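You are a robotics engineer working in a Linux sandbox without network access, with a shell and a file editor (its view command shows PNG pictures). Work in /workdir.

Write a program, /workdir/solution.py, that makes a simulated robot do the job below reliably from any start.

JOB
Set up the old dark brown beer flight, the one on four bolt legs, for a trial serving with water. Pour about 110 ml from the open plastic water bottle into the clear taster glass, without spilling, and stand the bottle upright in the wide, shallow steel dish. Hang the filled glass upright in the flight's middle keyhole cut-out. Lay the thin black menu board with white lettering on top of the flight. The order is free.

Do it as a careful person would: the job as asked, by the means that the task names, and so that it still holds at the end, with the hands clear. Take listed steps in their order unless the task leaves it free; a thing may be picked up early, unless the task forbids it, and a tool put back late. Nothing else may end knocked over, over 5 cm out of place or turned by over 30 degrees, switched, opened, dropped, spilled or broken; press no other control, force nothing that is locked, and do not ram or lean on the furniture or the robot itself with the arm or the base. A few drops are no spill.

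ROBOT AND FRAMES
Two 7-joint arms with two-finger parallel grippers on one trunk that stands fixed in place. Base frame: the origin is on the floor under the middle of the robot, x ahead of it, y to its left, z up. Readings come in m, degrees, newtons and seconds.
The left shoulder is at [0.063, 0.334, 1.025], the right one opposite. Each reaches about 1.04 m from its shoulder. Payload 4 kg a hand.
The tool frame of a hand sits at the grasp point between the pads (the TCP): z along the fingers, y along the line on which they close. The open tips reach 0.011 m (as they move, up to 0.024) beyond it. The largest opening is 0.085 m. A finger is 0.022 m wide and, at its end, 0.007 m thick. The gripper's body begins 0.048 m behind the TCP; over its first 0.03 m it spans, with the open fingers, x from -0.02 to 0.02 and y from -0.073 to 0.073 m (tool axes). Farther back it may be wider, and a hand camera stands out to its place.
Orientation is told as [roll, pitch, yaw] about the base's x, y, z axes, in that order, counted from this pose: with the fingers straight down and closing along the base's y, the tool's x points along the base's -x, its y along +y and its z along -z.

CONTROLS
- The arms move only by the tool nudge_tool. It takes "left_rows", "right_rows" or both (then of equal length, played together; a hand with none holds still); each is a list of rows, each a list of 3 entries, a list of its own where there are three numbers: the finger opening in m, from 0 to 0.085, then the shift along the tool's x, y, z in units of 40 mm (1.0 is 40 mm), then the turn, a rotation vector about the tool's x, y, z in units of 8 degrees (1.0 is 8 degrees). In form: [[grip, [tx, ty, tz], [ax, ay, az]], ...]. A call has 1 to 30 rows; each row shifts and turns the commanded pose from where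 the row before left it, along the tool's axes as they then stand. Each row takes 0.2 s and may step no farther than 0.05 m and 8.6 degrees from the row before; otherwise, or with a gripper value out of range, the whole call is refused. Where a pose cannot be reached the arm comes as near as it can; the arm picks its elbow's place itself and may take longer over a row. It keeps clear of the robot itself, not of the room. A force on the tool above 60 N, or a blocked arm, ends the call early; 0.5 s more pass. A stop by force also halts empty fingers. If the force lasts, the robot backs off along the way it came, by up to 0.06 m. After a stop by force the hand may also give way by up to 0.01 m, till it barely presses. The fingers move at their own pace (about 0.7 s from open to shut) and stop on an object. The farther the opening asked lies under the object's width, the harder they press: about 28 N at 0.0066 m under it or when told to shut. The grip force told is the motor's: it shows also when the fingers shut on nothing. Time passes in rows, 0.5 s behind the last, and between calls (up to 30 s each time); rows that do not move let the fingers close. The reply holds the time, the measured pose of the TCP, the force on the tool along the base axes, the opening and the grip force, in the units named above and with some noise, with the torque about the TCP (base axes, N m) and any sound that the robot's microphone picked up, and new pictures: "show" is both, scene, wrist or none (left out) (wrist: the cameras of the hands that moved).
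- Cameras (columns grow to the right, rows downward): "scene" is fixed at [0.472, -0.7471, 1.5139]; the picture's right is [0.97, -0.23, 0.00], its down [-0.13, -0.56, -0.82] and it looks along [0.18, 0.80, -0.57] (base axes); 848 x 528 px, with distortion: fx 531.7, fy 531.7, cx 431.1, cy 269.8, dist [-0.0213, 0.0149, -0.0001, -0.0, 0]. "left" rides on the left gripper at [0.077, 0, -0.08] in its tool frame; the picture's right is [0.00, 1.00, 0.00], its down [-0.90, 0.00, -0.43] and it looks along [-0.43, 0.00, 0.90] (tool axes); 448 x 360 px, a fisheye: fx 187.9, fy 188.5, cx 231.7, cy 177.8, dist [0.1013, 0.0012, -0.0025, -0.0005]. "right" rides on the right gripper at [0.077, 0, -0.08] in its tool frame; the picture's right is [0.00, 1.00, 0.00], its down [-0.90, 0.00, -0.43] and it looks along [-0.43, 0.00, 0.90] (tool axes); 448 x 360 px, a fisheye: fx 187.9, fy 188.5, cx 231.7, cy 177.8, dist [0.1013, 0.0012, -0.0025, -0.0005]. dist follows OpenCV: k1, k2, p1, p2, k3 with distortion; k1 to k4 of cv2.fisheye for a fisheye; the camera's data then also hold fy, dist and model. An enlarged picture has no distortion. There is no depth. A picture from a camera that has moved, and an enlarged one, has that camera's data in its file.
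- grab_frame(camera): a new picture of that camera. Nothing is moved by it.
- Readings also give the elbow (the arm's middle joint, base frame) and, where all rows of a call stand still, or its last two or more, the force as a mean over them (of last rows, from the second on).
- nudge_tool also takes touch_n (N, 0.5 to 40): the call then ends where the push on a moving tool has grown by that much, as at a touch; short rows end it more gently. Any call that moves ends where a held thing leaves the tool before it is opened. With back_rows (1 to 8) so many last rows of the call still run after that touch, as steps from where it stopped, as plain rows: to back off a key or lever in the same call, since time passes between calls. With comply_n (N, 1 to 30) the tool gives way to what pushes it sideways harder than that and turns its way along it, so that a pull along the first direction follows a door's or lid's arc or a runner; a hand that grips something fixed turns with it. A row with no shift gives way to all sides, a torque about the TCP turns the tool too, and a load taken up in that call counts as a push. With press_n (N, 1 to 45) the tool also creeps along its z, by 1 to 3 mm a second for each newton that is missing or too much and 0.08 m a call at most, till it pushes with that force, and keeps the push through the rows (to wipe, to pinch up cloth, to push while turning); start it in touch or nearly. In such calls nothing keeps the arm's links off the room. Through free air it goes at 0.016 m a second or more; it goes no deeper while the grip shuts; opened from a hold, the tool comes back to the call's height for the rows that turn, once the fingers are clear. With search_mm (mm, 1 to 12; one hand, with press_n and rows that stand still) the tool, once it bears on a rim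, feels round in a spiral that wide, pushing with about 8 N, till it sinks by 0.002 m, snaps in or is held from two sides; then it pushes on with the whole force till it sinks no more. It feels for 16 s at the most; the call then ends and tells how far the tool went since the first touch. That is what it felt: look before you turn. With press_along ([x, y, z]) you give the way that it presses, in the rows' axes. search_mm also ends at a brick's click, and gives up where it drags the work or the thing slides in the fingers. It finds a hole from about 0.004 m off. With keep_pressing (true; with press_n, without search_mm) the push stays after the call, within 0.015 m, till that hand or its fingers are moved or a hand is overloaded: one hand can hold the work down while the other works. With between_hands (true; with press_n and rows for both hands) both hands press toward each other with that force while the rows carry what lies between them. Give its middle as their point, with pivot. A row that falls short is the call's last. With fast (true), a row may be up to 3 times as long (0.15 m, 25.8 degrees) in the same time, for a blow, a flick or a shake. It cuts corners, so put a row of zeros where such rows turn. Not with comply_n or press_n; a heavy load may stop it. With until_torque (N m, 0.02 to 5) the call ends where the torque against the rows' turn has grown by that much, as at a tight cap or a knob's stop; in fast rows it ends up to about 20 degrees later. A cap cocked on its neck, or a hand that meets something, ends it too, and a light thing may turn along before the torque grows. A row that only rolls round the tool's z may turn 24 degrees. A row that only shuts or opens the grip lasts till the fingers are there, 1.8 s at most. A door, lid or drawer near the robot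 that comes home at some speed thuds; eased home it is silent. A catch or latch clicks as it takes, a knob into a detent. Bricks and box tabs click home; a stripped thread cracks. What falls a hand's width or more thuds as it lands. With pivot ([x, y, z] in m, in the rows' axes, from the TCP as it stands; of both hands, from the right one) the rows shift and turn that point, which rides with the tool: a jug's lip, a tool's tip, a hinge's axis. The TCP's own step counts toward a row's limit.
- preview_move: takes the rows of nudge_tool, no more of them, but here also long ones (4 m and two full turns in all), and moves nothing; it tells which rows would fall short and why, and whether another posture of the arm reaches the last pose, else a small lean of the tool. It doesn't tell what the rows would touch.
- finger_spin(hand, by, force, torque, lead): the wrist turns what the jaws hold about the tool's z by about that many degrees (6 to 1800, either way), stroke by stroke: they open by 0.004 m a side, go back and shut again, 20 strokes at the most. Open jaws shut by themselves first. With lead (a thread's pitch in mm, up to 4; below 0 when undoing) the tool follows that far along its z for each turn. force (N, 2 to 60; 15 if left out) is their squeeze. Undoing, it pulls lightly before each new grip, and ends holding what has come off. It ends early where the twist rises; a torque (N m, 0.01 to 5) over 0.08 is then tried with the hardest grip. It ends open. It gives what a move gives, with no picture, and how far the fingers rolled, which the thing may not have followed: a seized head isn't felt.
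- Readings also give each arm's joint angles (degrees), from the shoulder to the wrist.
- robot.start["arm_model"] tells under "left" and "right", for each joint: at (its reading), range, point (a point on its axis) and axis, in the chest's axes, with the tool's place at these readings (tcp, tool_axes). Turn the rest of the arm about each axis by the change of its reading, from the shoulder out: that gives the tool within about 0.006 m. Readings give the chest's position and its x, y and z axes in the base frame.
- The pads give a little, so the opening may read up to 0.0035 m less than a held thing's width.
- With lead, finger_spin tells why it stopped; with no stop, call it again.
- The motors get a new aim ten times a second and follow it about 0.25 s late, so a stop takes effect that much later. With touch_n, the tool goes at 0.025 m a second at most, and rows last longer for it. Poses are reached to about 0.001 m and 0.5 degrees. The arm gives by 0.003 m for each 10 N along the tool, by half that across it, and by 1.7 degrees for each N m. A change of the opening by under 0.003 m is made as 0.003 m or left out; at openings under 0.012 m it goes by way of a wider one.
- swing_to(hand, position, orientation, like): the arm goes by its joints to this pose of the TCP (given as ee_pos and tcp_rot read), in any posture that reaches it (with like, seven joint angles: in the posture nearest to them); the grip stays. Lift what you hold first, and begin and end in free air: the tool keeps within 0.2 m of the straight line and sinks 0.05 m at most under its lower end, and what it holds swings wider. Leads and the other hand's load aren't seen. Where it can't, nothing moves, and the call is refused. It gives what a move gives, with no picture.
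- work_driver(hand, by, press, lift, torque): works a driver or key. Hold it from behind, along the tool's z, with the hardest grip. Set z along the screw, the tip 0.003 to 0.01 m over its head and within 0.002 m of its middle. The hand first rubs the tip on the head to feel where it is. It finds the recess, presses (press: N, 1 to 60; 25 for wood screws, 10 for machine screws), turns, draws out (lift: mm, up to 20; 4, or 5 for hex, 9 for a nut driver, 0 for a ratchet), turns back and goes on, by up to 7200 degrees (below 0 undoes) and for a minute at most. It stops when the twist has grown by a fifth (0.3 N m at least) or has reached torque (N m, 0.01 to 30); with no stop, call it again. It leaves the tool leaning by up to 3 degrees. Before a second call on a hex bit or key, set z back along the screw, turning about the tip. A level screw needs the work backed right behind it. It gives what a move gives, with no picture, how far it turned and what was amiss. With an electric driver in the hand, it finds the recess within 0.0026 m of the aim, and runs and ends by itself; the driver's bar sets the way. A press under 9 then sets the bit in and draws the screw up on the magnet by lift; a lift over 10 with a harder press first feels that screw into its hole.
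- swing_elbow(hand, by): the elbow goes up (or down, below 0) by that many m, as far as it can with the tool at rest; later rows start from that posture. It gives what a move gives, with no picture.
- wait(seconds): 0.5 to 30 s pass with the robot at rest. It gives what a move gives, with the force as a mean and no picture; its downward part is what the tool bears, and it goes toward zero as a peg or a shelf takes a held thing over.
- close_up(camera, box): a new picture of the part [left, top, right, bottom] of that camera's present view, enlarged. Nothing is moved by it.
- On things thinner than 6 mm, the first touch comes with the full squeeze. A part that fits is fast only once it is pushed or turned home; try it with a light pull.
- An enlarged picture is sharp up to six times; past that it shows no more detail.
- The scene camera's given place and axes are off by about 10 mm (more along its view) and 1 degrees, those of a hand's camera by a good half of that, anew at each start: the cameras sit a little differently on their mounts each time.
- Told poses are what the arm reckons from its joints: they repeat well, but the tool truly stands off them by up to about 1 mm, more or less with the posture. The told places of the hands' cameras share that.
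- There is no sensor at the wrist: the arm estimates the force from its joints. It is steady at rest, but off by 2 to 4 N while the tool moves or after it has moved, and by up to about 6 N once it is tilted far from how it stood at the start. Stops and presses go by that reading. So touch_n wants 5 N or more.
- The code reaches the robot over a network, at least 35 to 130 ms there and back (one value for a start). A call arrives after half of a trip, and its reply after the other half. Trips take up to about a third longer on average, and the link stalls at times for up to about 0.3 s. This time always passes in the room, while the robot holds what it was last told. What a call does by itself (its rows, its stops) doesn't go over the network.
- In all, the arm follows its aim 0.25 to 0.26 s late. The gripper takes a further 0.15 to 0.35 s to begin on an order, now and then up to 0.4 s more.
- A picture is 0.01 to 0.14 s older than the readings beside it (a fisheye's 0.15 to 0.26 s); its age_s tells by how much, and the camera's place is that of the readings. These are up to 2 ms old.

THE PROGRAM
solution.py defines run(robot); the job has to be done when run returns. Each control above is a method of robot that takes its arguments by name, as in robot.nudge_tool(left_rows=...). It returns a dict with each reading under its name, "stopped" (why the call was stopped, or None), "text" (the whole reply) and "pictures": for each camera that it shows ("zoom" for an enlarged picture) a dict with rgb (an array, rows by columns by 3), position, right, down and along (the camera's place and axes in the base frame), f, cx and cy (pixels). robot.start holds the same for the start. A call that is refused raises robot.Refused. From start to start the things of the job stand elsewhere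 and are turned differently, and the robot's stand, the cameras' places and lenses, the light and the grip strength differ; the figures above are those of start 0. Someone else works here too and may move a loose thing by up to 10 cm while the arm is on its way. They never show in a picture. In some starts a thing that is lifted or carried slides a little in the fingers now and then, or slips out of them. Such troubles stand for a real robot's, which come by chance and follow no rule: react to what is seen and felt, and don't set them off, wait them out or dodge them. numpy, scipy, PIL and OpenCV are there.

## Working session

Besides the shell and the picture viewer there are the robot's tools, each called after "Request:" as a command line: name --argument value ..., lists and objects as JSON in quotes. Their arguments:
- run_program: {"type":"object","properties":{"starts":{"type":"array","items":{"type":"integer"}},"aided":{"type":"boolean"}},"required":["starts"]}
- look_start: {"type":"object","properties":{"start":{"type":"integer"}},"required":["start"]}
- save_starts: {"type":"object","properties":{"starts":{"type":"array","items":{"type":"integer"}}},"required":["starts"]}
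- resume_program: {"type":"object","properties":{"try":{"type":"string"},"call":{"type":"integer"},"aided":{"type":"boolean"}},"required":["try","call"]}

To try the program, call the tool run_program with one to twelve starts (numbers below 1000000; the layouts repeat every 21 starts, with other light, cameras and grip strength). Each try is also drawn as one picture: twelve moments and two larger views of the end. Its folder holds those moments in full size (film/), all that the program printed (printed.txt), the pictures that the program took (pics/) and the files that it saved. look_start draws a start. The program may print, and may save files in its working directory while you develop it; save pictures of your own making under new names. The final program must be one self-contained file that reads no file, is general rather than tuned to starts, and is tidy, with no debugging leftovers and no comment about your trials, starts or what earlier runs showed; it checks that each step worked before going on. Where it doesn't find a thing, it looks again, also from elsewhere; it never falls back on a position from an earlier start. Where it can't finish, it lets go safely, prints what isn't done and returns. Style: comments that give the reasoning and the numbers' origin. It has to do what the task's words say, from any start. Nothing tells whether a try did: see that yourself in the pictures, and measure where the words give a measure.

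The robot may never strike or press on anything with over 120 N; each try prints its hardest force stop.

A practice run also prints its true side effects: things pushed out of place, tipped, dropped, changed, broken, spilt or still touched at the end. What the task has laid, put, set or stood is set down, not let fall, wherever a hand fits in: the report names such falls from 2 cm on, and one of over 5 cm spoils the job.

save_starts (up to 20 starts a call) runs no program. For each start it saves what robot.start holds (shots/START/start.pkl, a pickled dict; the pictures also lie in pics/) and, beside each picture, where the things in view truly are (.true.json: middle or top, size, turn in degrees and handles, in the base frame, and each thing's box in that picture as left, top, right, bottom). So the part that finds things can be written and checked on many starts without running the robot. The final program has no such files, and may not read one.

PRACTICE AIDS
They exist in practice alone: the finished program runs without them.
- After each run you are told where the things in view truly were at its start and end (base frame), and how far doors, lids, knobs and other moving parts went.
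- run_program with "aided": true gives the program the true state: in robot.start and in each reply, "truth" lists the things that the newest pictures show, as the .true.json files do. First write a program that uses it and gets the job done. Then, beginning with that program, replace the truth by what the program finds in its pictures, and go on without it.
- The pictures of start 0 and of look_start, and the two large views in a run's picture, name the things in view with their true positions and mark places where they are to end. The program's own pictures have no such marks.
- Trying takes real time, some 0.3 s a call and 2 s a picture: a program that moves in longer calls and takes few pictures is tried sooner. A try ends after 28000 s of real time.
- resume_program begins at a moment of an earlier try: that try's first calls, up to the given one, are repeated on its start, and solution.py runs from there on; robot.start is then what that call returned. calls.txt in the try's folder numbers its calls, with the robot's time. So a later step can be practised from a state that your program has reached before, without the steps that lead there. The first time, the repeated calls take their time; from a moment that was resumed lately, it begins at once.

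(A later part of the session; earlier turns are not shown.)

```bash
cd /workdir; cat src/p2_vision.py
```

```text
# --------------------------------------------------------------------------
# Pictures
# --------------------------------------------------------------------------

class View:
    """An enlarged picture of a hand camera: it is sharp and has no distortion."""

    def __init__(self, picture, mount):
        self.rgb = np.asarray(picture["rgb"], np.uint8)
        self.f, self.centre = picture["f"], np.array([picture["cx"], picture["cy"]])
        u, _, v = np.linalg.svd(np.c_[picture["right"], picture["down"], picture["along"]])
        self.told = frame(picture["position"], u @ v)
        self.mount = mount  # shift and rotation vector; one array for all views of a camera
        # In the logarithm a contrast counts alike in light and shade; 12 keeps the grain of black out.
        self.log = np.log(self.rgb.astype(np.float32) + 12)
        self.fields = {}

    @property
    def pose(self):
        return self.told @ frame(self.mount[:3], Rotation.from_rotvec(self.mount[3:]).as_matrix())

    def project(self, points):
        pose = self.pose.astype(np.float32)
        local = (points.astype(np.float32).reshape(-1, 3) - pose[:3, 3]) @ pose[:3, :3]
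        pixels = local[:, :2] * (self.f / np.maximum(local[:, 2:], 1e-4)) + self.centre.astype(np.float32)
        return pixels.reshape(points.shape[:-1] + (2,))

    def inside(self, pixels):
        height, width = self.rgb.shape[:2]
        u, v = pixels[..., 0], pixels[..., 1]
        return (u > 1) & (u < width - 2) & (v > 1) & (v < height - 2)

    @staticmethod
    def sample(image, pixels):
        """The image's values at a (rows, columns, 2) array of pixels."""
        return cv2.remap(image, np.clip(pixels, -9, 9999), None, cv2.INTER_LINEAR)

    def edges(self, blur):
        """Edge strength against its surroundings, as a vector at twice the edge's angle.

        With the angle doubled, a dark-to-light and a light-to-dark edge agree, which
        glass and steel need, and clutter of all directions cancels.
        """
        if 0 not in self.fields:
            smooth = cv2.GaussianBlur(self.log, (0, 0), 0.8)
            dx, dy = cv2.Scharr(smooth, -1, 1, 0), cv2.Scharr(smooth, -1, 0, 1)
            xx, yy, xy = (dx * dx).sum(2), (dy * dy).sum(2), (dx * dy).sum(2)
            size = np.sqrt(xx + yy) + 1e-6
            scale = size * (cv2.GaussianBlur(size, (0, 0), 3) + 1.5 * np.median(size))
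            self.fields[0] = np.dstack([(yy - xx) / scale, -2 * xy / scale]).astype(np.float32)
        blur = int(min(round(blur), 8))
        if blur not in self.fields:
            self.fields[blur] = cv2.GaussianBlur(self.fields[0], (0, 0), blur)
        return self.fields[blur]

    def mask(self, tint):
        """1 where hue, saturation and brightness lie within the tint's bounds."""
        if tint not in self.fields:
            hsv = cv2.cvtColor(cv2.GaussianBlur(self.rgb.astype(np.float32) / 255, (0, 0), 0.6), cv2.COLOR_RGB2HSV)
            low, high = np.array(tint, float).T
            self.fields[tint] = ((hsv >= low) & (hsv <= high)).all(2).astype(np.float32)
        return self.fields[tint]


# --------------------------------------------------------------------------
# The things. Sizes are in m, as measured in enlarged pictures; a thing's own
# frame has its origin in the middle of its foot and z upward.
# --------------------------------------------------------------------------

def circle(radius, height, degrees):
    radius, height, angle = np.broadcast_arrays(radius, height, np.radians(degrees))
    return np.stack([radius * np.cos(angle), radius * np.sin(angle), height], -1)


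def strokes(points):
    """A line through the points as short strokes (..., n, 2, 3)."""
    return np.stack([points[..., :-1, :], points[..., 1:, :]], -2)


def polygon(corners, spacing):
    corners = np.array(corners, float)
    sides = [np.linspace(a, b, 1 + int(np.ceil(np.linalg.norm(b - a) / spacing)))
             for a, b in zip(corners, np.roll(corners, -1, 0))]
    return np.concatenate([strokes(side) for side in sides])


def hoop(radius, height, count=24):
    """A level circle. Its strokes are kept short so that their middles lie on it."""
    return circle(radius, height, np.linspace(0, 360, count, endpoint=False)[:, None] + [-1, 1])


class Round:
    """A thing of revolution. profile: (height, outer radius) from the foot up."""

    turns = (0,)
    hoops = ()  # (radius, height) of circles that show all round
    bands = ()  # the same, of circles that show on the near side only
    sides = 6   # strokes for each side of the silhouette

    def radius(self, height):
        return np.interp(height, *np.transpose(self.profile))

    @property
    def height(self):
        return self.profile[-1][0]

    @property
    def half(self):
        return np.full(2, max(radius for _, radius in self.profile))

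    def outline(self, eyes):
        """Strokes (len(eyes), n, 2, 3) along the edges seen from each eye."""
        facing = azimuth_of(eyes)[:, None, None]
        parts = [np.broadcast_to(hoop(r, z, 20), (len(eyes), 20, 2, 3)) for r, z in self.hoops]
        near = np.linspace(-65, 65, 7)[:, None] + [-1, 1]
        parts += [circle(r, z, facing + near) for r, z in self.bands]
        # The silhouette runs where the wall's normal is square to the line of sight.
        z = self.height * np.linspace(0.1, 0.85, self.sides)[:, None] + [-0.002, 0.002]
        r = self.radius(z)
        slope = np.diff(r) / np.diff(z)
        cosine = (r + slope * (eyes[:, 2, None, None] - z)) / np.hypot(*eyes[:, :2].T)[:, None, None]
        angle = np.degrees(np.arccos(np.clip(cosine, -0.9, 0.9)))
        parts += [circle(r, z, facing + angle), circle(r, z, facing - angle)]
        return np.concatenate(parts, 1)


class Glass(Round):
    name = "glass"
    profile = [(0, 0.021), (0.105, 0.0333)]
    bore = [(0.0095, 0.0196), (0.105, 0.0307)]  # (height, inner radius)
    hoops = [(0.0333, 0.104), (0.0305, 0.104)]
    bands = [(0.021, 0.001), (0.0195, 0.0095)]
    sides = 10
    size = 0.06

    def outline(self, eyes):
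        """From right above, as the holding hand sees it, the floor shows in place of the silhouette."""
        outline = super().outline(eyes)
        above = np.hypot(*eyes[:, :2].T) < 0.3 * eyes[:, 2]
        rim = 20 * len(self.hoops)
        outline[above, rim:] = hoop(*self.bands[1], outline.shape[1] - rim)
        return outline


class Bottle(Round):
    name = "bottle"
    profile = [(0, 0.028), (0.012, 0.0315), (0.07, 0.0323), (0.134, 0.032), (0.15, 0.027), (0.17, 0.0193),
               (0.187, 0.013), (0.196, 0.016), (0.202, 0.016), (0.213, 0.0125)]
    hoops = [(0.012, 0.2125)]
    bands = [(0.0157, 0.2015), (0.0157, 0.197), (0.032, 0.1095), (0.032, 0.064)]  # neck ring, label
    sides = 12
    size = 0.1
    patch = circle(0.015, 0.199, np.arange(0, 360, 45))  # the yellow ring on its neck
    tint, tinted_share = ((34, 65), (0.35, 1), (0.25, 1)), 0.1


class Neck(Round):
    """The bottle's top, from the yellow ring up."""

    on_bottle = frame(0.197 * Z)
    profile = [(0, 0.0157), (0.0047, 0.0157), (0.0055, 0.0135), (0.016, 0.0128)]
    hoops = [(0.0123, 0.0155)]
    bands = [(0.0155, 0), (0.0155, 0.0045)]
    size = 0.03


class Dish(Round):
    name = "dish"
    profile = [(0, 0.066), (0.042, 0.075)]
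    hoops = [(0.0745, 0.042), (0.0735, 0.042)]
    bands = []
    sides = 0
    size = 0.08


class Board:
    name = "menu board"
    turns = range(-90, 90, 5)
    half = np.array([0.025, 0.1])  # its length lies along its y
    height = 0.002
    size = 0.1
    rim = polygon([(-0.025, -0.1, 0), (0.025, -0.1, 0), (0.025, 0.1, 0), (-0.025, 0.1, 0)], 0.0125) + 0.001 * Z
    patch = combinations((-0.016, 0.016), np.linspace(-0.08, 0.08, 4), (0.002,)).T  # beside its lettering
    tint, tinted_share = ((0, 360), (0, 0.3), (0, 0.5)), 0.3

    def outline(self, eyes):
        return np.broadcast_to(self.rim, (len(eyes),) + self.rim.shape)


class Flight:
    name = "flight"
    turns = range(-45, 46, 3)
    half = np.array([0.08, 0.15])  # its length lies along its y, the keyholes open toward -x
    under, height = 0.089, 0.109   # the plank's faces over the bench
    size = 0.15
    keyhole_x, keyhole_pitch, keyhole_radius, neck = -0.031, 0.087, 0.027, 0.0225
    bolts = [(-0.056, 0.135), (-0.058, -0.133), (0.060, 0.133), (0.058, -0.125)]
    patch = combinations((-0.035, 0.005, 0.04), (-0.13, -0.0435, 0.0435, 0.13), (0.109,)).T  # between the keyholes
    # Its reddish brown has a hue of 20 degrees; the oak flight and the bench have 30 and are lighter.
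    tint, tinted_share = ((5, 26), (0.2, 0.7), (0.15, 0.7)), 0.4

    def __init__(self):
        (x, y), corners = self.half, []
        mouth = 180 - np.degrees(np.arcsin(self.neck / self.keyhole_radius))
        for middle in self.keyhole_pitch * np.array([1, 0, -1]):
            arc = circle(self.keyhole_radius, 0, np.linspace(mouth, -mouth, 11)) + [self.keyhole_x, middle, 0]
            corners += [(-x, middle + self.neck, 0), *arc, (-x, middle - self.neck, 0)]
        self.rim = polygon(corners + [(-x, -y, 0), (x, -y, 0), (x, y, 0), (-x, y, 0)], 0.02)
        self.heads = np.concatenate([hoop(0.011, self.height + 0.001, 6) + [*bolt, 0] for bolt in self.bolts])

    def outline(self, eyes):
        # Of a side that faces the eye the lower edge stands out against the bench, else the upper.
        outward = np.cross(self.rim[:, 1] - self.rim[:, 0], Z)
        faces = ((eyes[:, None] - self.rim[:, 0]) * outward).sum(2) > 0
        rim = self.rim + np.where(faces, self.under + 0.002, self.height - 0.002)[..., None, None] * Z
        return np.concatenate([rim, np.broadcast_to(self.heads, (len(eyes),) + self.heads.shape)], 1)


class Fingers:
    """The open fingers' pads, in the tool's frame: the edges that their own camera sees."""

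    height, size = 0.011, 0.05
    pad = np.concatenate([strokes(np.linspace(start, end, 7)) for start, end in (
        ((-0.0105, 0.0427, -0.022), (-0.0105, 0.0427, 0.008)),  # the inner face's far edge
        ((-0.007, 0.0427, 0.0113), (0.007, 0.0427, 0.0113)),    # its end
        ((0.011, 0.0435, 0.009), (0.011, 0.049, 0.009)),        # the near side's rounded end
        ((0.011, 0.0496, -0.022), (0.011, 0.0496, 0.008)))])    # and its outer edge
    rim = np.r_[pad, pad * [1, -1, 1]]
    outline = Board.outline


GLASS, BOTTLE, NECK, DISH, BOARD, FLIGHT, FINGERS = Glass(), Bottle(), Neck(), Dish(), Board(), Flight(), Fingers()


def match(thing, poses, views, slack=0.0):
    """How well the thing's outline lies on edges, for each pose; slack (m) forgives an offset."""
    total, weight = np.zeros(len(poses)), np.zeros(len(poses))
    for view in views:
        eye = place(view.pose)
        eyes = np.einsum("nji,nj->ni", poses[:, :3, :3], eye - place(poses))
        outline = thing.outline(eyes)
        ends = view.project(apply(poses, outline.reshape(len(poses), -1, 3))).reshape(outline.shape[:-1] + (2,))
        middle, way = (ends[:, :, 0] + ends[:, :, 1]) / 2, ends[:, :, 1] - ends[:, :, 0]
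        distance = np.median(np.linalg.norm(eyes - [0, 0, thing.height], axis=1))
        field = view.sample(view.edges(slack * view.f / distance), middle)
        du, dv = way[..., 0], way[..., 1]
        along = (field[..., 0] * (du * du - dv * dv) + field[..., 1] * 2 * du * dv) / (du * du + dv * dv + 1e-9)
        seen = view.inside(middle)
        total += (along * seen).mean(1)
        weight += seen.mean(1)
    # A place that hardly shows must not win by a few chance edges.
    return total / np.maximum(weight, max(0.7, 0.35 * len(views)))


def refine(thing, pose, views, freedom, steps=(0.004, 0.002, 0.001, 0.0004), pivot=None):
    """Climbs to the best match. freedom lists shifts (0-2) and turns (3-5) in the pivot's axes."""
    pivot = pose if pivot is None else pivot
    own = inverse(pivot) @ pose
    moves = np.zeros((3 ** len(freedom), 6))
    moves[:, freedom] = combinations(*[(0, -1, 1)] * len(freedom)).T
    for step in steps:
        trials = frame(moves[:, :3] * step, Rotation.from_rotvec(moves[:, 3:] * step / thing.size).as_matrix())
        for _ in range(8):
            scores = match(thing, pivot @ trials @ own, views, slack=0.6 * step)
            pivot = pivot @ trials[scores.argmax()]
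            if scores.argmax() == 0:
                break
    pose = pivot @ own
    return pose, match(thing, pose[None], views)[0]


def tinted(thing, poses, views, points=None):
    """The share of the thing's patch, or of other points, that has its colour, for each pose."""
    total, weight = np.zeros(len(poses)), np.zeros(len(poses))
    for view in views:
        pixels = view.project(apply(poses, thing.patch if points is None else points))
        seen = view.inside(pixels)
        total += (view.sample(view.mask(thing.tint), pixels) * seen).mean(1)
        weight += seen.mean(1)
    return total / np.maximum(weight, 1)


def search(thing, views, corner, opposite, rest, plausible, by_colour):
    """The best poses, with their scores, within a rectangle. rest is a pose that gives the height and lean."""
    step = 0.005 if len(thing.turns) == 1 else 0.007
    x, y = np.meshgrid(*[np.arange(a, b, step) for a, b in zip(corner, opposite)])
    places, poses = frame(np.c_[x.ravel(), y.ravel(), np.full(x.size, place(rest)[2])]), []
    for angle in thing.turns:
        turned = places @ turn(Z, angle) @ frame(axes=rest[:3, :3])
        poses.append(turned[tinted(thing, turned, views) > thing.tinted_share] if by_colour else turned)
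    poses = np.concatenate(poses)
    if len(poses) == 0:
        return []
    batches = np.array_split(poses, 1 + len(poses) // 1000)
    scores = np.concatenate([match(thing, batch, views, slack=0.6 * step) for batch in batches])
    found = []
    while len(found) < 6 and scores.max() > 0:
        pose = poses[scores.argmax()]
        scores[np.linalg.norm(place(poses) - place(pose), axis=1) < 0.015] = 0
        if plausible(pose):
            found.append(refine(thing, pose, views, [0, 1] if len(thing.turns) == 1 else [0, 1, 5]))
    return found


def grasp_point(view, tool):
    """Where the open fingers show the TCP to be, in the camera's own frame."""
    steps = np.arange(-0.03, 0.0301, 0.002)
    poses = tool @ frame(combinations(steps, steps[5:-5], steps).T)
    pose, score = refine(FINGERS, poses[match(FINGERS, poses, [view], slack=0.001).argmax()], [view], [0, 1, 2],
                         steps=(0.001, 0.0004, 0.0002))
    note('fingers %.2f' % score)
    return place(inverse(view.pose) @ pose)


def calibrate(views, tools, mounts):
    """Corrects both cameras' mounts in place and returns the bench's height.

    The cameras sit about 5 mm and 0.5 degrees off their told places. The first two views,
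    taken at the given tool poses, show the open fingers, and that fixes the cameras' places.
    Their turns follow from the spots that two views share, as the rays to those have to meet.
    """
    sift = cv2.SIFT_create(contrastThreshold=0.015, enable_precise_upscale=True)
    rays, marks = [], []
    for view in views:
        grey = cv2.createCLAHE(2.0, (4, 4)).apply(cv2.cvtColor(view.rgb, cv2.COLOR_RGB2GRAY))
        spots, described = sift.detectAndCompute(grey, None)
        ray = np.c_[(np.array([s.pt for s in spots]) - view.centre) / view.f, np.ones(len(spots))]
        rays.append(ray / np.linalg.norm(ray, axis=1, keepdims=True))
        marks.append(np.sqrt(described / described.sum(1, keepdims=True)))
    pairs = [(i, j, rays[i][best.queryIdx], rays[j][best.trainIdx])
             for i, j in itertools.combinations(range(len(views)), 2)
             for best, second in cv2.BFMatcher().knnMatch(marks[i], marks[j], 2)
             if best.distance < 0.8 * second.distance]
    first, second, ray_a, ray_b = map(np.array, zip(*pairs))
    told = np.array([place(inverse(view.told) @ tool) for view, tool in zip(views, tools)])

    def meet(turns, seen):
        """For each pair: the angle by which the rays miss, their meeting point, range and parallax."""
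        mounts[:, 3:] = turns.reshape(-1, 3)
        mounts[:, :3] = told - Rotation.from_rotvec(mounts[:, 3:]).apply(seen)
        poses = np.array([view.pose for view in views])
        a = np.einsum("nij,nj->ni", poses[first, :3, :3], ray_a)
        b = np.einsum("nij,nj->ni", poses[second, :3, :3], ray_b)
        base = place(poses[second]) - place(poses[first])
        normal, side_a, side_b = np.cross(a, b), np.cross(base, a), np.cross(base, b)
        miss = (normal * base).sum(1) / np.sqrt((side_a ** 2 + side_b ** 2).sum(1) + 1e-12)
        sine = np.linalg.norm(normal, axis=1) + 1e-9
        range_a, range_b = (side_b * normal).sum(1) / sine ** 2, (side_a * normal).sum(1) / sine ** 2
        return miss, place(poses[first]) + a * range_a[:, None], np.minimum(range_a, range_b), sine

    turns = mounts[:, 3:].ravel()
    for limit in (0.04, 0.01, 0.004):  # radians: from the mounts' error down to one pixel
        seen = np.array([grasp_point(view, tool) for view, tool in zip(views, tools)])
        miss, points, distance, sine = meet(turns, seen)
        good = (abs(miss) < limit) & (distance > 0.15) & (distance < 1.5) & (sine > 0.1)
        good &= points[:, 2] > 0.7
        turns = least_squares(lambda turns: meet(turns, seen)[0][good] * 4 / limit, turns, loss="cauchy").x
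    miss, points, _, sine = meet(turns, seen)
    note('calibrated %d pairs %.3f' % (good.sum(), np.median(abs(miss[good])) * 1e3))
    # The bench is the lowest level on which many of the spots lie.
    heights = np.sort(points[good & (sine > 0.25), 2])
    crowded = heights[:-20][heights[20:] - heights[:-20] < 0.004]
    if len(crowded) == 0:
        raise Trouble("the pictures share too few spots to show the bench")
    return np.median(heights[abs(heights - crowded[0] - 0.003) < 0.008])


def held_bottle(tool, pose, views):
    """Where the held bottle is, or None. The holding hand's view comes first.

    That camera is 5 cm from the neck. The yellow ring shows the neck's direction and its
    edges the range, to about 2 mm, which is what a pour needs. The bottle's outline then
    only has to tell how it has swivelled.
    """
    facing = azimuth_of(place(inverse(pose) @ views[0].pose))
    near, sides = facing + np.linspace(-70, 70, 9), facing + np.repeat([-75, 75], 5)
    on_ring = np.r_[circle(0.0153, 0.198, near), circle(0.0153, 0.2005, near)]
    off_ring = np.r_[circle(0.0157, 0.195, near), circle(0.0172, 0.199, sides)]
    along, across = np.arange(-0.032, 0.0321, 0.001), np.arange(-0.002, 0.0021, 0.001)
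    poses = frame(combinations(along, across, along).T @ tool[:3, :3].T) @ pose
    yellow = tinted(BOTTLE, poses, views[:1], on_ring) - tinted(BOTTLE, poses, views[:1], off_ring)
    if yellow.max() < 0.5:
        return None
    likely = yellow > 0.6 * yellow.max()
    necks = poses[likely] @ NECK.on_bottle
    neck = necks[(match(NECK, necks, views, slack=0.0005) + 0.5 * yellow[likely]).argmax()]
    neck = refine(NECK, neck, views, [0, 1, 2], steps=(0.0004,))[0]
    note('ring %.2f neck %.2f' % (yellow.max(), match(NECK, neck[None], views)[0]))
    swivel = np.arange(-15, 15.1, 0.5)
    poses = frame(place(neck)) @ turn(tool[:3, 1], swivel) @ frame(axes=neck[:3, :3]) @ inverse(NECK.on_bottle)
    return poses[(match(BOTTLE, poses, views, slack=0.001) - abs(swivel) / 100).argmax()]


def held_glass(tool, pose, views):
    """Where the held glass is, or None. It can slide any way along the pads and swivel between them."""
    steps = np.arange(-0.018, 0.0181, 0.0015)
    x, z, swivel = combinations(steps, steps, np.arange(-12, 12.1, 2))
    poses = tool @ frame(np.c_[x, 0 * x, z]) @ turn(Y, swivel) @ inverse(tool) @ pose
    best = (match(GLASS, poses, views, slack=0.001) - abs(swivel) / 200).argmax()
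    pose, score = refine(GLASS, poses[best], views, [0, 1, 2, 4], steps=(0.001, 0.0004), pivot=tool)
    note('glass score %.2f' % score)
    return pose if score > 0.25 else None
```

```bash
cd /workdir; cat src/p3_motion.py
```

```text
# --------------------------------------------------------------------------
# Room to move. What moves is a set of spheres (x, y, z, radius); what stands
# is a set of upright blocks (x, y, yaw, half x, half y, corner radius, foot, top).
# --------------------------------------------------------------------------

def block(pose, half, foot, top, radius=0.0, middle=(0, 0)):
    x, y, z = apply(pose, np.array([[*middle, 0.0]]))[0]
    return [x, y, np.arctan2(pose[1, 0], pose[0, 0]), *half, radius, z + foot, z + top]


def blocks_around(spheres):
    x, y, z, r = np.reshape(spheres, (-1, 4)).T
    return np.c_[x, y, 0 * x, 0 * x, 0 * x, r, z - r, z + r]


def carried(pose, spheres):
    points = apply(pose, spheres[:, :3])
    return np.concatenate([points, np.broadcast_to(spheres[:, 3:], points.shape[:-1] + (1,))], -1)


def clearance(spheres, blocks):
    """For sets of spheres (n, m, 4): the least distance (n, len(blocks)) to each block."""
    x, y, z, radius = np.moveaxis(spheres.astype(np.float32), -1, 0)[..., None]
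    bx, by, yaw, half_x, half_y, corner, foot, top = np.asarray(blocks, np.float32).T
    dx, dy, cos, sin = x - bx, y - by, np.cos(yaw), np.sin(yaw)
    u, v = np.maximum(abs(dx * cos + dy * sin) - half_x, 0), np.maximum(abs(dy * cos - dx * sin) - half_y, 0)
    level, plumb = np.maximum(np.sqrt(u * u + v * v) - corner, 0), np.maximum(np.maximum(foot - z, z - top), 0)
    return (np.sqrt(level * level + plumb * plumb) - radius).min(-2)


def crowding(room):
    """The cost of passing close: none from 25 mm on, and no way at all under 2 mm."""
    nearest = np.sort(room, -1)[..., :3]
    cost = ((np.maximum(0.025 - nearest, 0) / 0.008) ** 2).sum(-1)
    return np.where(nearest[..., 0] < 0.002, np.inf, cost)


OPEN = 0.085


def fingertip(opening):
    """How far the tips reach past the TCP: 0.011 m when open, 0.024 shut, on a link 0.057 long."""
    return np.sqrt(0.057 ** 2 - (opening / 2 - 0.005) ** 2) - 0.032


def hand_spheres(opening):
    y, tip = opening / 2, fingertip(opening)
    finger = np.array([(-0.006, y + 0.004, tip - 0.005, 0.005), (0.006, y + 0.004, tip - 0.005, 0.005),
                       (0, y + 0.006, -0.006, 0.012), (0, y + 0.011, -0.032, 0.016),
                       (0, y / 2 + 0.031, -0.063, 0.021), (0.06, 0.02, -0.155, 0.03)])
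    body = [(0, 0, -0.068, 0.022), (0, 0, -0.105, 0.043), (-0.038, 0, -0.11, 0.026), (-0.038, 0, -0.135, 0.026),
            (0.083, 0, -0.093, 0.027), (0, 0, -0.15, 0.047), (0, 0, -0.2, 0.047), (0, 0, -0.25, 0.05)]
    return np.r_[finger, finger * [1, -1, 1, 1], body]


def skin(thing):
    """Points on a thing's surface, as spheres without a radius."""
    if thing is BOARD:
        points = thing.rim[::2, 0]
    else:
        heights = np.linspace(0, thing.height, 2 + int(thing.height / 0.03))[:, None]
        points = circle(thing.radius(heights), heights, np.arange(0, 360, 45)).reshape(-1, 3)
    return np.c_[points, np.zeros(len(points))]


# --------------------------------------------------------------------------
# An arm with its hand and camera
# --------------------------------------------------------------------------

class Arm:
    WIDE = (90, 10, 374, 250)  # the part of the fisheye picture above the fingers, about 100 degrees

    def __init__(self, robot, side, readings, mount):
        self.robot, self.side, self.readings, self.mount = robot, side, readings, mount
        self.sign = 1 if side == "left" else -1
        model = readings["arm_model"][side]
        chest = frame(readings["chest position"], np.transpose(readings["chest axes"]))
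        self.zero = np.array(model["at"], float)
        self.limits = np.array(model["range"], float).T
        self.limits[0, 3] = 12  # an elbow straighter than this gains under 4 mm, less than the model's error
        self.points = apply(chest, np.array(model["point"], float))
        self.axes = np.array(model["axis"], float) @ chest[:3, :3].T
        self.axes /= np.linalg.norm(self.axes, axis=1, keepdims=True)
        self.tool = chest @ frame(model["tcp"], np.transpose(model["tool_axes"]))
        self.aim = self.pose  # rows count from the commanded pose, not the measured one
        self.lens = readings["pictures"][side]
        self.camera = inverse(self.pose) @ View(self.lens, mount).told
        self.opening = OPEN
        self.thing = self.grip = None  # what it holds, and the tool's pose in that thing's frame
        self.slipped = False
        self.settled = True
        self.failed_swings = []

    # ---- readings

    @property
    def pose(self):
        axes = Rotation.from_euler("xyz", self.readings[self.side + "_tcp_rot"], degrees=True).as_matrix()
        return frame(self.readings[self.side + "_ee_pos"], axes @ FINGERS_DOWN)

    @property
    def joints(self):
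        return np.array(self.readings[self.side + "_joint angles"], float)

    @property
    def width(self):
        return self.readings[self.side + "_grip_width"]

    @property
    def holding(self):
        """The fingers are told to shut well under the thing's width, so they tell when it is gone."""
        return self.thing is not None and not self.slipped and self.width > self.opening + 0.004

    def call(self, control, **arguments):
        try:
            reply = getattr(self.robot, control)(**arguments)
        except self.robot.Refused as refusal:
            raise Trouble(f"{control} was refused: {refusal}")
        self.readings.update(reply)
        self.slipped |= "left the tool" in str(reply.get("stopped"))
        return reply

    # ---- the arm's model, for many postures at once

    def forward(self, joints):
        """Tool poses, and the joints' points and axes."""
        pose, points, axes = np.eye(4), [], []
        for angle, point, axis in zip(np.radians(joints - self.zero).T, self.points, self.axes):
            cross = np.cross(np.eye(3), axis)
            spin = np.eye(3) + np.sin(angle)[:, None, None] * cross + (1 - np.cos(angle))[:, None, None] * (cross @ cross)
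            pose = pose @ frame(point - spin @ point, spin)
            points.append(pose[:, :3, :3] @ point + place(pose))
            axes.append(pose[:, :3, :3] @ axis)
        return pose @ self.tool, np.stack(points, 1), np.stack(axes, 1)

    def solve(self, joints, goals, rounds=3, elbow_up=False):
        """The least joint motion to the goals, which is how the arm follows rows; and the miss (m)."""
        for left in range(rounds, -1, -1):
            pose, points, axes = self.forward(joints)
            twist = rotation_vector(goals[:, :3, :3] @ np.swapaxes(pose[:, :3, :3], 1, 2))
            miss = np.c_[place(goals) - place(pose), 0.3 * twist]  # 0.3 m: the hand's length
            if left == 0:
                return joints, np.linalg.norm(miss, axis=1)
            rates = np.concatenate([np.cross(axes, place(pose)[:, None] - points), 0.3 * axes], 2)
            wish = np.zeros_like(joints)
            if elbow_up and left > 4:
                wish[:, 2] = -0.5 * np.radians(joints[:, 2])
                miss -= np.einsum("nji,nj->ni", rates, wish)
            effort = np.linalg.solve(np.swapaxes(rates, 1, 2) @ rates + 1e-4 * np.eye(6), miss[..., None])
            step = np.degrees(wish + (rates @ effort)[..., 0])
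            step *= 20 / np.maximum(abs(step).max(1, keepdims=True), 20)
            joints = np.clip(joints + step, *self.limits)

    def link_spheres(self, joints):
        points = self.forward(joints)[1]
        shoulder, elbow, wrist = points[:, 1:2], points[:, 3:4], points[:, 5:6]
        shares = np.linspace(0, 1, 5)[:, None]
        centres = np.concatenate([shoulder + shares[:4] * (elbow - shoulder), elbow + shares * (wrist - elbow)], 1)
        return np.concatenate([centres, np.full(centres.shape[:2] + (1,), 0.058)], 2)

    def body(self):
        """The hand and what it holds, as spheres in the tool's frame."""
        if self.thing is None:
            return hand_spheres(max(self.width, self.opening))
        return np.r_[hand_spheres(self.width), carried(inverse(self.grip), skin(self.thing))]

    def blocks(self, poses=None, joints=None):
        """The room this arm takes up, now or at the given poses."""
        poses, joints = (self.pose[None], self.joints[None]) if poses is None else (poses, joints)
        spheres = hand_spheres(self.width)
        if self.thing in (BOTTLE, GLASS):
            heights = np.arange(0.02, self.thing.height, 0.04)
            core = np.c_[0 * heights, 0 * heights, heights, self.thing.radius(heights)]
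            spheres = np.r_[spheres, carried(inverse(self.grip), core)]
        return blocks_around(np.concatenate([carried(poses, spheres), self.link_spheres(joints)], 1))

    # ---- choosing between routes

    def strain(self, joints):
        """The cost of postures near a joint's limit, or with the wrist straight, where it may whip round."""
        spare = np.minimum(joints - self.limits[0], self.limits[1] - joints).min(1)
        return (np.maximum(14 - spare, 0) / 4) ** 2 + (np.maximum(16 - abs(joints[:, 5]), 0) / 5) ** 2

    def rate_swing(self, goals, blocks, start=None):
        """For each goal the best posture with the elbow up, and the cost of swinging there."""
        start = np.broadcast_to(self.joints if start is None else start, (len(goals), 7))
        wrists = (0, 50), (0, -40), (-70, 50), (70, 50)
        seeds = [start] + [np.tile([0.0, 10, 0, 90, roll, bend, -40 - roll], (len(goals), 1)) for roll, bend in wrists]
        ends, costs = [], []
        for seed in seeds:
            end, miss = self.solve(seed, goals, rounds=24, elbow_up=True)
            cost = np.where(miss < 0.002, self.strain(end), np.inf)
            cost += ((end - start) ** 2).sum(1) / 200 ** 2 + (end[:, 4] / 130) ** 2
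            cost += (np.minimum(end[:, 1], 0) / 25) ** 2 + (end[:, 2] / 25) ** 2  # elbow behind or aside
            room = np.inf
            for joints in np.linspace(start, end, 13)[1:]:
                spheres = np.concatenate([carried(self.forward(joints)[0], self.body()), self.link_spheres(joints)], 1)
                room = np.minimum(room, clearance(spheres, blocks))
            ends.append(end)
            costs.append(cost + crowding(room))
        shunned = sum(8.0 * (gap(goals, goal)[0] < 0.05) for goal in self.failed_swings)
        return np.array(ends)[np.argmin(costs, 0), np.arange(len(goals))], np.min(costs, 0) + shunned

    def rate_route(self, legs, cost, poses=None, joints=None):
        """Adds to each candidate's cost that of its legs: (goals, moving spheres, blocks).

        Also gives, for each leg, the tool's poses and the joint angles along it.
        """
        cost = np.array(cost, float)
        poses = np.broadcast_to(self.aim if poses is None else poses, (len(cost), 4, 4))
        joints = np.array(np.broadcast_to(self.joints if joints is None else joints, (len(cost), 7)))
        strain, tight, tracks = np.zeros(len(cost)), np.zeros(len(cost)), []
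        for goals, spheres, blocks in legs:
            goals, live = np.broadcast_to(goals, poses.shape), np.isfinite(cost + strain + tight)
            if not live.any():
                break
            distance, angle = gap(poses[live], goals[live])
            steps = 1 + int(max(distance.max() / 0.025, angle.max() / 9))
            ways, postures, room = blend(poses, goals, np.arange(1, steps + 1) / steps), [], np.inf
            for way in ways[:, live]:
                joints[live], miss = self.solve(joints[live], way)
                strain[live] = np.maximum(strain[live], np.where(miss < 0.003, self.strain(joints[live]), np.inf))
                moving = np.concatenate([carried(way, spheres), self.link_spheres(joints[live])], 1)
                room = np.minimum(room, clearance(moving, blocks))
                postures.append(joints.copy())
            tight[live] = np.maximum(tight[live], crowding(room))
            tracks.append((ways, np.array(postures)))
            poses = goals
        return cost + strain + tight, tracks

    # ---- moving

    def rows(self, poses):
        rows = []
        for pose in poses:
            step = inverse(self.aim) @ pose
            spin = np.degrees(rotation_vector(step[:3, :3]))
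            rows.append([self.opening, (place(step) / 0.04).tolist(), (spin / 8).tolist()])
            self.aim = pose
        return rows

    def follow(self, poses, **options):
        """Runs through the poses, 0.2 s to each. Gives the reason if the robot stopped early."""
        self.settled = False
        for start in range(0, len(poses), 30):
            rows = self.rows(poses[start:start + 30])
            stopped = self.call("nudge_tool", **{self.side + "_rows": rows}, **options)["stopped"]
            distance, angle = gap(self.pose, self.aim)
            if stopped or distance > 0.008 or angle > 4:
                self.aim = self.pose
                return stopped or f"it fell short by {distance:.3f} m and {angle:.0f} degrees"
        return None

    def trace(self, poses):
        stopped = self.follow(poses)
        if stopped:
            raise Trouble(f"the {self.side} arm stopped: {stopped}")

    def go(self, *goals, pace=None):
        """Goes straight from goal to goal, easing in and out; pace is m and degrees a row at most."""
        stride, spin = pace or ((0.04, 8) if self.thing is None else (0.02, 5))
        poses = [self.aim]
        for goal in goals:
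            distance, angle = gap(poses[-1], goal)
            count = 1 + int(1.5 * max(distance / stride, angle / spin))
            shares = np.arange(1, count + 1) / count
            poses += list(blend(poses[-1], goal, shares ** 2 * (3 - 2 * shares)))
        self.trace(poses[1:])

    def swing(self, goal, joints):
        """Turns all joints evenly into a posture.

        Past 0.2 m from the straight line or 0.05 m under it, swing_to would refuse or go
        another way than the one that was checked, so a wide arc is made in thirds.
        """
        postures = np.linspace(self.joints, joints, 7)
        tools = np.r_[self.forward(postures[:-1])[0], goal[None]]
        off = place(tools) - np.linspace(place(tools[0]), place(goal), 7)
        wide = np.linalg.norm(off, axis=1).max() > 0.17 or off[:, 2].min() < -0.04
        self.failed_swings.append(goal)  # until it has worked
        for stop in (2, 4, 6) if wide else (6,):
            angles = Rotation.from_matrix(tools[stop, :3, :3] @ FINGERS_DOWN).as_euler("xyz", degrees=True)
            reply = self.call("swing_to", hand=self.side, position=place(tools[stop]).tolist(),
                              orientation=angles.tolist(), like=postures[stop].tolist())
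            note('swing %s %d off %s' % (self.side, stop, (self.joints - postures[stop]).round()))
            self.aim, self.settled = tools[stop], False
            if reply["stopped"]:
                self.aim = self.pose
                raise Trouble(f"the {self.side} arm stopped in a swing: {reply['stopped']}")
        self.failed_swings.pop()

    def set_opening(self, opening):
        """The second and third row cover the gripper's late start, up to 0.75 s."""
        self.opening = opening
        self.call("nudge_tool", **{self.side + "_rows": self.rows([self.aim] * 3)})

    # ---- looking

    def look(self, box=WIDE):
        if not self.settled:  # a picture is up to 0.26 s older than the camera's told place
            self.call("wait", seconds=0.5)
            self.settled = True
        reply = self.call("close_up", camera=self.side, box=[int(edge) for edge in box])
        return View(reply["pictures"]["zoom"], self.mount)

    def box_around(self, thing, pose, margin):
        """The part of the fisheye picture that holds the thing, with a margin (m) all round."""
        sides = [(-half - margin, half + margin) for half in thing.half]
        points = apply(pose, combinations(*sides, (-margin / 2, thing.height + margin / 2)).T)
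        x, y, z = apply(inverse(self.pose @ self.camera), points).T
        radius = np.hypot(x, y) + 1e-9
        angle = np.minimum(np.arctan2(radius, z), 1.0)  # farther out an enlargement is too stretched
        scale = self.lens["f"] * angle * (1 + self.lens["dist"][0] * angle ** 2) / radius
        pixels = np.c_[self.lens["cx"] + scale * x, self.lens["cy"] + scale * y]
        size = np.array(np.shape(self.lens["rgb"])[1::-1])
        low = np.clip(pixels.min(0) - 4, 0, size - 60)
        return (*low, *np.clip(pixels.max(0) + 4, low + 60, size))
```

```bash
cd /workdir; sed -n 1,345p src/p4_job.py
```

```text
# --------------------------------------------------------------------------
# The water in the glass
# --------------------------------------------------------------------------

class Gauge:
    """Reads the water's height on the glass's inner wall.

    Brightness misleads, as the water bends the plank's edges into level lines. But the
    surface is more teal than the water under it and the empty glass above it.
    """

    HEIGHTS = np.arange(0.008, 0.1, 0.0004)

    def __init__(self, pose, view):
        self.pose, self.match = pose, match(GLASS, pose[None], [view])[0]
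        around = np.r_[-70:71:2, 110:251:2]  # from the camera's side: the near wall, then the far one
        radius = np.interp(self.HEIGHTS, *np.transpose(GLASS.bore))
        facing = azimuth_of(place(view.pose) - place(pose))
        self.wall = place(pose) + circle(radius[:, None], self.HEIGHTS[:, None], facing + around)
        self.inward = np.sign(np.cos(np.radians(around)))  # the surface shows above its near edge, under its far one
        self.before = self.steps(view)

    def steps(self, view):
        """On the unrolled wall: how much more teal it gets toward where the surface would be."""
        teal = view.sample(view.log, view.project(self.wall)) @ [-1, 0.5, 0.5]
        return gaussian_filter(teal, (3, 0), order=(1, 0)) * self.inward

    @staticmethod
    def volume(height):
        """Millilitres in the bore, a cut-off cone, up to a height."""
        floor, a = GLASS.bore[0]
        b = np.interp(height, *np.transpose(GLASS.bore))
        return 1e6 * np.pi / 3 * max(height - floor, 0) * (a * a + a * b + b * b)

    def read(self, view):
        """Millilitres, or None if no waterline shows."""
        if match(GLASS, self.pose[None], [view])[0] < 0.5 * self.match:
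            raise Trouble("the glass has moved")
        steps = self.steps(view)
        line = np.maximum(np.minimum(steps, steps - self.before), 0).mean(1)  # steps that are there, and new
        note('gauge %.1f peak %.1f match %.2f' % (self.volume(self.HEIGHTS[line.argmax()]), (line.max() - np.median(line)) * 1e4, match(GLASS, self.pose[None], [view])[0] / self.match), thing=GLASS, pose=None, views=[view])
        # Grain and drops give up to 0.0006, a waterline 0.0015 or more.
        return self.volume(self.HEIGHTS[line.argmax()]) if line.max() - np.median(line) > 0.0009 else None


# --------------------------------------------------------------------------
# The job
# --------------------------------------------------------------------------

PORTION = 110      # ml
HOVER = 0.31       # m over the bench: a swing may sink 0.05, and the bottle stands 0.213 tall
BENCH_FRONT = 0.4  # m: the bench begins at or before this x
OFFCUT = 0.02      # m: the height of the wood that the menu board lies on
DISH_FLOOR = 0.015
MOVED = 0.13       # m: someone may move a thing by 0.1
WORKPLACE = (0.32, -0.48), (0.97, 0.42)  # the corners of the bench's part that the hands can reach
MAST = block(frame(-0.05 * X), (0, 0), 0, 2, 0.06)  # it stands on the trunk, between the shoulders
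SEAT = frame((FLIGHT.keyhole_x, 0, 0.049))  # the glass in the flight's frame, its taper bearing in the keyhole
THINGS = FLIGHT, DISH, BOTTLE, BOARD, GLASS  # in the order of finding: the glass is the faintest
LET_GO = {GLASS: OPEN, BOTTLE: OPEN, BOARD: 0.062}  # the opening that frees each thing
LEAST_MATCH = {GLASS: 0.4, BOTTLE: 0.4, DISH: 0.5, BOARD: 0.8, FLIGHT: 0.35}

# The left hand's poses for the first look (position, azimuth, pitch); the right one's are mirrored.
SURVEY = [((0.45, 0.22, 1.22), 20, 72), ((0.65, 0.13, 1.2), -10, 70),
          ((0.53, 0.14, 1.2), -50, 48), ((0.47, 0.14, 1.19), -5, 48)]
PARKED = (0.42, 0.34, 1.22), 0, 65

# The furniture around the flight, in its frame: (x from, to), (y from, to), (foot, top).
FURNITURE = [((-0.135, 0.22), (0.275, 0.42), (0.25, 0.36)),   # work light
             ((-0.09, 0.09), (-0.67, -0.335), (0, 0.125)),    # oak flight
             ((0.155, 0.45), (-0.3, 0.23), (0, 0.17)),        # toolbox
             ((0.065, 0.1), (-0.33, 0.25), (0, 0.04)),        # rail
             ((0.2, 0.5), (0.3, 0.4), (0, 0.8))]              # side panel

# The bottle's tilt, its lip's height over the glass's rim, and how far the lip stays short of the
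# glass's middle. The hand turns on the spot beside the glass, and the lip comes down as fast as the
# bottle's foot swings clear of the plank. The last 8 mm are for the stream, which curves forward.
POUR_PATH = np.array([(0, 0.195, 0.116), (20, 0.19, 0.079), (45, 0.145, 0.04), (60, 0.095, 0.022),
                      (70, 0.057, 0.008), (77, 0.035, 0.008), (83, 0.025, 0.008), (95, 0.025, 0.008)])
READY = 70  # by the bottle's shape, water up to its shoulder starts to run at 73 degrees


class Job:
    def __init__(self, robot):
        self.readings = dict(robot.start)
        self.mounts = np.zeros((2, 6))
        self.left = Arm(robot, "left", self.readings, self.mounts[0])
        self.right = Arm(robot, "right", self.readings, self.mounts[1])
        self.bench = None
        self.at = {}        # where each thing was last seen standing
        self.lost = set()   # things that have to be searched for
        self.furniture, self.offcut = [], []
        self.water = 0.0
        self.retries = 0    # of the present step

    def other(self, arm):
        return self.right if arm is self.left else self.left

    def choose(self, cost, what):
        """The number of the cheapest candidate. Retries shuffle the near ties, so as to try other ways."""
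        note('%s: %d of %d, cost %.1f' % (what, np.isfinite(cost).sum(), len(cost), cost.min()))
        if not np.isfinite(cost.min()):
            raise Trouble(f"there is no clear way to {what}")
        return int((cost + self.retries * np.random.default_rng(self.retries).random(len(cost))).argmin())

    def thing_blocks(self, without=()):
        blocks = []
        for thing, pose in self.at.items():
            if thing in without or thing in (self.left.thing, self.right.thing):
                continue
            if thing is BOTTLE:  # its body, and its neck
                blocks += [block(pose, (0, 0), 0, 0.16, 0.032), block(pose, (0, 0), 0, thing.height, 0.023)]
            elif isinstance(thing, Round):
                blocks.append(block(pose, (0, 0), 0, thing.height, thing.half[0]))
            else:
                blocks.append(block(pose, thing.half, 0, thing.height))
        return blocks

    def room(self, without=()):
        """All that stands in the room."""
        bench = block(frame(self.bench * Z), (0.4, 1), -0.5, 0, middle=(0.7, 0))
        offcut = [] if BOARD in without else self.offcut
        return np.array([bench, MAST] + self.furniture + offcut + self.thing_blocks(without))

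    def blocks(self, arm, without=()):
        """All that the arm has to keep clear of."""
        return np.r_[self.room(without), self.other(arm).blocks()]

    def hovering(self, tools):
        return raised(tools, np.maximum(self.bench + HOVER - place(tools)[..., 2], 0))

    # ---- finding things

    def levels(self, thing):
        """The heights at which a thing's foot can rest."""
        higher = {BOARD: (OFFCUT, FLIGHT.height), BOTTLE: (DISH_FLOOR,), GLASS: (place(SEAT)[2],)}
        return self.bench + np.array([0, *higher.get(thing, ())])

    def is_over(self, pose, support, spot, reach):
        return support in self.at and np.linalg.norm((place(pose) - place(self.at[support] @ spot))[:2]) < reach

    def plausible(self, thing, pose):
        """The bottle stands higher only in the dish, and the glass only in its keyhole."""
        higher = place(pose)[2] > self.bench + 0.008
        if thing is BOTTLE:
            return higher == self.is_over(pose, DISH, frame(), DISH.half[0])
        if thing is GLASS and higher:
            return self.is_over(pose, FLIGHT, SEAT, 0.015)
        if thing is GLASS:  # keyholes, the bottle and the dish are round too, but it cannot stand inside them
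            centre = np.r_[place(pose) + 0.03 * Z, 0.01]
            return clearance(centre[None, None], self.room(without=(GLASS, BOARD))).min() > 0
        return True

    def best_fit(self, thing, views, reach=None):
        """The thing's likeliest pose and its score: anywhere, or within reach of its last place."""
        by_colour = thing in (BOTTLE, BOARD, FLIGHT)
        if thing is FLIGHT and reach:
            # Its colour tells it from the oak flight, but from the side a sheen hides that. And as
            # its keyholes repeat, the places one keyhole to the left and right always have to compete.
            by_colour, reach = False, MOVED
        area = WORKPLACE if reach is None else place(self.at[thing])[:2] + [[-reach], [reach]]
        # It takes views from several sides to tell a thing's height and lean.
        rests = [self.at[thing]] if len(views) == 1 else frame(np.outer(self.levels(thing), Z))
        found = [entry for rest in rests
                 for entry in search(thing, views, *area, rest, lambda pose: self.plausible(thing, pose), by_colour)]
        middle = frame((*np.mean(area, 0), self.bench))
        pose, score = max(found, key=lambda entry: entry[1], default=(middle, 0))
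        if thing is BOARD and len(views) > 1:  # after a slip it may lean on something
            leaning, better = refine(BOARD, pose, views, range(6), steps=(0.008, 0.004, 0.002, 0.001, 0.0004))
            if better > 1.12 * score and lean_of(leaning) > 3:
                pose, score = leaning, better
        note('detect %s at %.3f: %.2f / %.2f' % (thing.name, place(pose)[2], score, max([0] + [s for p, s in found if gap(p, pose)[0] > 0.006])), thing=thing, pose=pose, views=views)
        return pose, score

    def record(self, thing, pose):
        """Notes a sure sighting."""
        self.at[thing] = pose
        self.lost.discard(thing)
        if thing is BOARD and not self.offcut and abs(place(pose)[2] - self.bench - OFFCUT) < 0.005:
            self.offcut = [block(pose, (0.02, 0.1), -OFFCUT, 0)]
        if thing is FLIGHT and not self.furniture:
            self.furniture = [block(pose, (np.ptp(x) / 2, np.ptp(y) / 2), *z, middle=(np.mean(x), np.mean(y)))
                              for x, y, z in FURNITURE]

    def survey(self):
        """Both hands look over the bench from above everything on it; on a retry from farther back."""
        arms = self.left, self.right
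        for arm in arms:
            arm.set_opening(OPEN)
        views, tools = [arm.look((100, 80, 364, 300)) for arm in arms], [arm.pose for arm in arms]
        for number, ((x, y, z), azimuth, pitch) in enumerate(SURVEY):
            for arm in arms:
                goal = aimed((x - 0.015 * (self.retries % 5), arm.sign * y, z), arm.sign * azimuth, pitch)
                if number == 0:  # elbow up and camera ahead, which leaves the wrist room to roll
                    arm.swing(goal, (10, 0, 0, 80, 10, 85, -45))
                else:
                    arm.go(goal)
            views += [arm.look((100, 20, 364, 240)) for arm in arms]
        self.bench = calibrate(views, tools, self.mounts)
        note('bench %.4f' % self.bench, mounts=self.mounts)
        self.lost = set(THINGS)
        for thing in THINGS:
            self.at[thing], score = self.best_fit(thing, views)
            if score > LEAST_MATCH[thing]:
                self.record(thing, self.at[thing])

    def lookouts(self, thing):
        """Tool poses high over the bench from which the camera has the thing in view, and their costs."""
        middle = place(self.at[thing])[:2]
        azimuth, pitch, back = combinations(range(-120, 121, 20), (30, 45, 60), (0.1, 0.18, 0.26))
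        tools = aimed(np.r_[middle, self.bench + HOVER] - circle(back, 0, azimuth), azimuth, pitch)
        sight = apply(inverse(tools @ self.left.camera), np.array([[*middle, self.bench + thing.height]]))[:, 0]
        # The fingers fill the picture's lower part, so the thing is best 10 degrees above its middle.
        above = np.degrees(np.arctan2(-sight[:, 1], sight[:, 2]))
        return tools, ((above - 10) / 12) ** 2 + 3 * back

    def sight_lines(self, tools, thing, points):
        """Thin spheres from each tool's camera to the thing's points: eight before each, three from it on."""
        eyes = place(tools @ self.left.camera)[:, None, None]
        lines = eyes + np.linspace(0.2, 1.2, 11)[:, None] * (apply(self.at[thing], points)[:, None] - eyes)
        return np.concatenate([lines, np.full(lines.shape[:3] + (1,), 0.008)], 3)

    def find(self, thing):
        """Looks for a lost thing around its last place, with a free hand.

        In one view chance edges can pass for a clear thing, so it takes three from different sides.
        """
        arm = self.left if self.left.thing is None else self.right
        self.park(self.other(arm))
        self.withdraw(arm)
        tools, cost = self.lookouts(thing)
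        blocks = self.blocks(arm)
        lines = self.sight_lines(tools, thing, circle(0.07, thing.height / 2, np.arange(0, 360, 45)))
        cost += 6 * (clearance(lines[:, :, :8], self.blocks(arm, without=(thing,))).min(2) < 0).mean(1)
        near, wide = [], []
        for _ in range(5):
            joints, swing = arm.rate_swing(tools, blocks)
            best = self.choose(cost + swing, f"look for the {thing.name}")
            arm.swing(tools[best], joints[best])
            near.append(arm.look(arm.box_around(thing, self.at[thing], MOVED)))
            wide.append(arm.look())
            cost += 6 * (gap(tools @ arm.camera, tools[best] @ arm.camera)[0] < 0.17)
            if len(near) >= 3:
                pose, score = self.best_fit(thing, near, MOVED)
                if score > LEAST_MATCH[thing]:
                    self.record(thing, pose)
                    return
        self.at[thing] = self.best_fit(thing, wide)[0]  # only a guess, around which the next search begins
        raise Trouble(f"the {thing.name} does not show from any side")

    def look_again(self, thing, arm):
        """Takes a close look at a thing. If it is no longer where it was, the step starts over."""
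        before = self.at[thing]
        pose, score = self.best_fit(thing, [arm.look(arm.box_around(thing, before, 0.025))], 0.025)
        distance, angle = gap(before, pose)
        if score < LEAST_MATCH[thing] or distance > 0.01 or angle > 6:
            self.lost.add(thing)
            raise Trouble(f"the {thing.name} is no longer where it was")
        self.record(thing, pose)

    # ---- taking and putting

    def withdraw(self, arm):
        """Takes a hand up to where it can swing: back along its fingers, then up and, if far out, inward."""
        if place(arm.aim)[2] > self.bench + HOVER - 0.005:
            return
        back, inward = combinations((0, 0.04, 0.08, 0.12) if arm.thing is None else (0,), (0, 0.07, 0.14))
        away = backed(arm.aim, back)
        up = self.hovering(away)
        up[:, :3, 3] -= circle(inward, 0, azimuth_of(place(arm.aim) - arm.points[0]))
        cost = arm.rate_route([(up, arm.body(), self.blocks(arm))], 10 * (back + inward), away)[0]
        # With something close all round, the way the hand came is the safest.
        best = cost.argmin() if np.isfinite(cost.min()) else np.lexsort((inward, -back))[0]
        arm.go(away[best], up[best])

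    def park(self, arm):
        """Puts an empty hand out of the other one's way, with a step aside first if the swing needs it."""
        position, azimuth, pitch = PARKED
        goal = aimed(np.multiply(position, (1, arm.sign, 1)), azimuth, pitch)
        if arm.thing is not None or gap(arm.aim, goal)[0] < 0.01:
            return
        self.withdraw(arm)
        shifts = combinations((0, -0.1, 0.1), arm.sign * np.array([0, 0.1, 0.2]), (0, 0.08)).T
        asides, blocks = frame(shifts) @ arm.aim, self.blocks(arm)
        cost, ((_, postures),) = arm.rate_route([(asides, arm.body(), blocks)], 10 * np.linalg.norm(shifts, axis=1))
        joints, swing = arm.rate_swing(np.broadcast_to(goal, asides.shape), blocks, postures[-1])
        best = self.choose(cost + swing, "park the hand")
        if best:
            arm.go(asides[best])
        arm.swing(goal, joints[best])

    def take(self, arm, thing, grips, cost, stops, opening, width):
        """Picks a thing up by the best of the grips (tool poses in its frame).

        The hand stops at the given distances to look again, and the fingers have to end
        about the given width apart.
        """
        self.park(self.other(arm))
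        self.withdraw(arm)
        tools, hand = self.at[thing] @ grips, hand_spheres(opening)
        near = backed(tools, stops[0])
        hover = self.hovering(near)
        everything, others = self.blocks(arm), self.blocks(arm, without=(thing,))
        joints, swing = arm.rate_swing(hover, everything)
        legs = [(near, hand, everything), (backed(tools, 0.005), hand, others), (raised(tools, 0.1), hand, others)]
        best = self.choose(arm.rate_route(legs, cost + swing, hover, joints)[0], f"take the {thing.name}")
        note('grip az %.0f pitch %.0f joints %s' % (azimuth_of(tools[best][:3, 2]), lean_of(tools[best]) - 90, joints[best].round()))
        arm.swing(hover[best], joints[best])
        arm.opening = opening
        for back in stops:
            arm.go(backed(self.at[thing] @ grips[best], back))
            self.look_again(thing, arm)
        arm.go(self.at[thing] @ grips[best], pace=(0.015, 4))
        arm.set_opening(width - 0.015)  # from 0.0066 m under the width on, the grip is the hardest
        note('width %.4f force %.1f' % (arm.width, self.readings[arm.side + '_grasp_force']))
        if abs(arm.width - width) > 0.006:
            arm.set_opening(opening)
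            self.lost.add(thing)
            raise Trouble(f"the fingers did not close on the {thing.name}")
        arm.thing, arm.grip, arm.slipped = thing, grips[best], False
        arm.go(raised(arm.aim, 0.03), pace=(0.008, 4))
        self.check_grip(arm)

    def check_grip(self, arm, watcher=None):
        """Makes sure that the thing is still held; with both cameras, also measures how it has slid."""
        thing, pose = arm.thing, arm.pose @ inverse(arm.grip)
        if not arm.holding:
            raise Trouble(f"the {thing.name} has slipped out of the fingers")
        if watcher is None or thing is BOARD:  # the board has 5 mm of pad under it, so it holds or it drops
            return
        views = [hand.look(hand.box_around(thing, pose, 0.012)) for hand in (arm, watcher)]
        seen = (held_bottle if thing is BOTTLE else held_glass)(arm.pose, pose, views)
        note('in hand %s %s width %.4f' % (thing.name, 'NOT SEEN' if seen is None else 'shift %s turn %.1f' % ((place(inverse(inverse(seen) @ arm.pose) @ arm.grip) * 1000).round(1), gap(pose, seen)[1]), arm.width), thing=thing, pose=seen, views=views, tool=arm.pose, grip=arm.grip)
        if seen is not None:
            ends = np.outer((0, thing.height), Z)
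            slide = np.linalg.norm(place(inverse(seen) @ arm.pose) - place(arm.grip))
            if np.linalg.norm(apply(seen, ends) - apply(pose, ends), axis=1).max() > 0.002:  # the fit's own error
                arm.grip = inverse(seen) @ arm.pose
            if slide > 0.008:  # the hand's way has to be planned anew
                raise Trouble(f"the {thing.name} has slid by {slide:.3f} m in the fingers")

    def post_watcher(self, arm, cost, tracks, busy, spots, spot_cost, target, points):
        """Picks one of the arm's routes, and sends the free hand to watch a target from the best spot.
```

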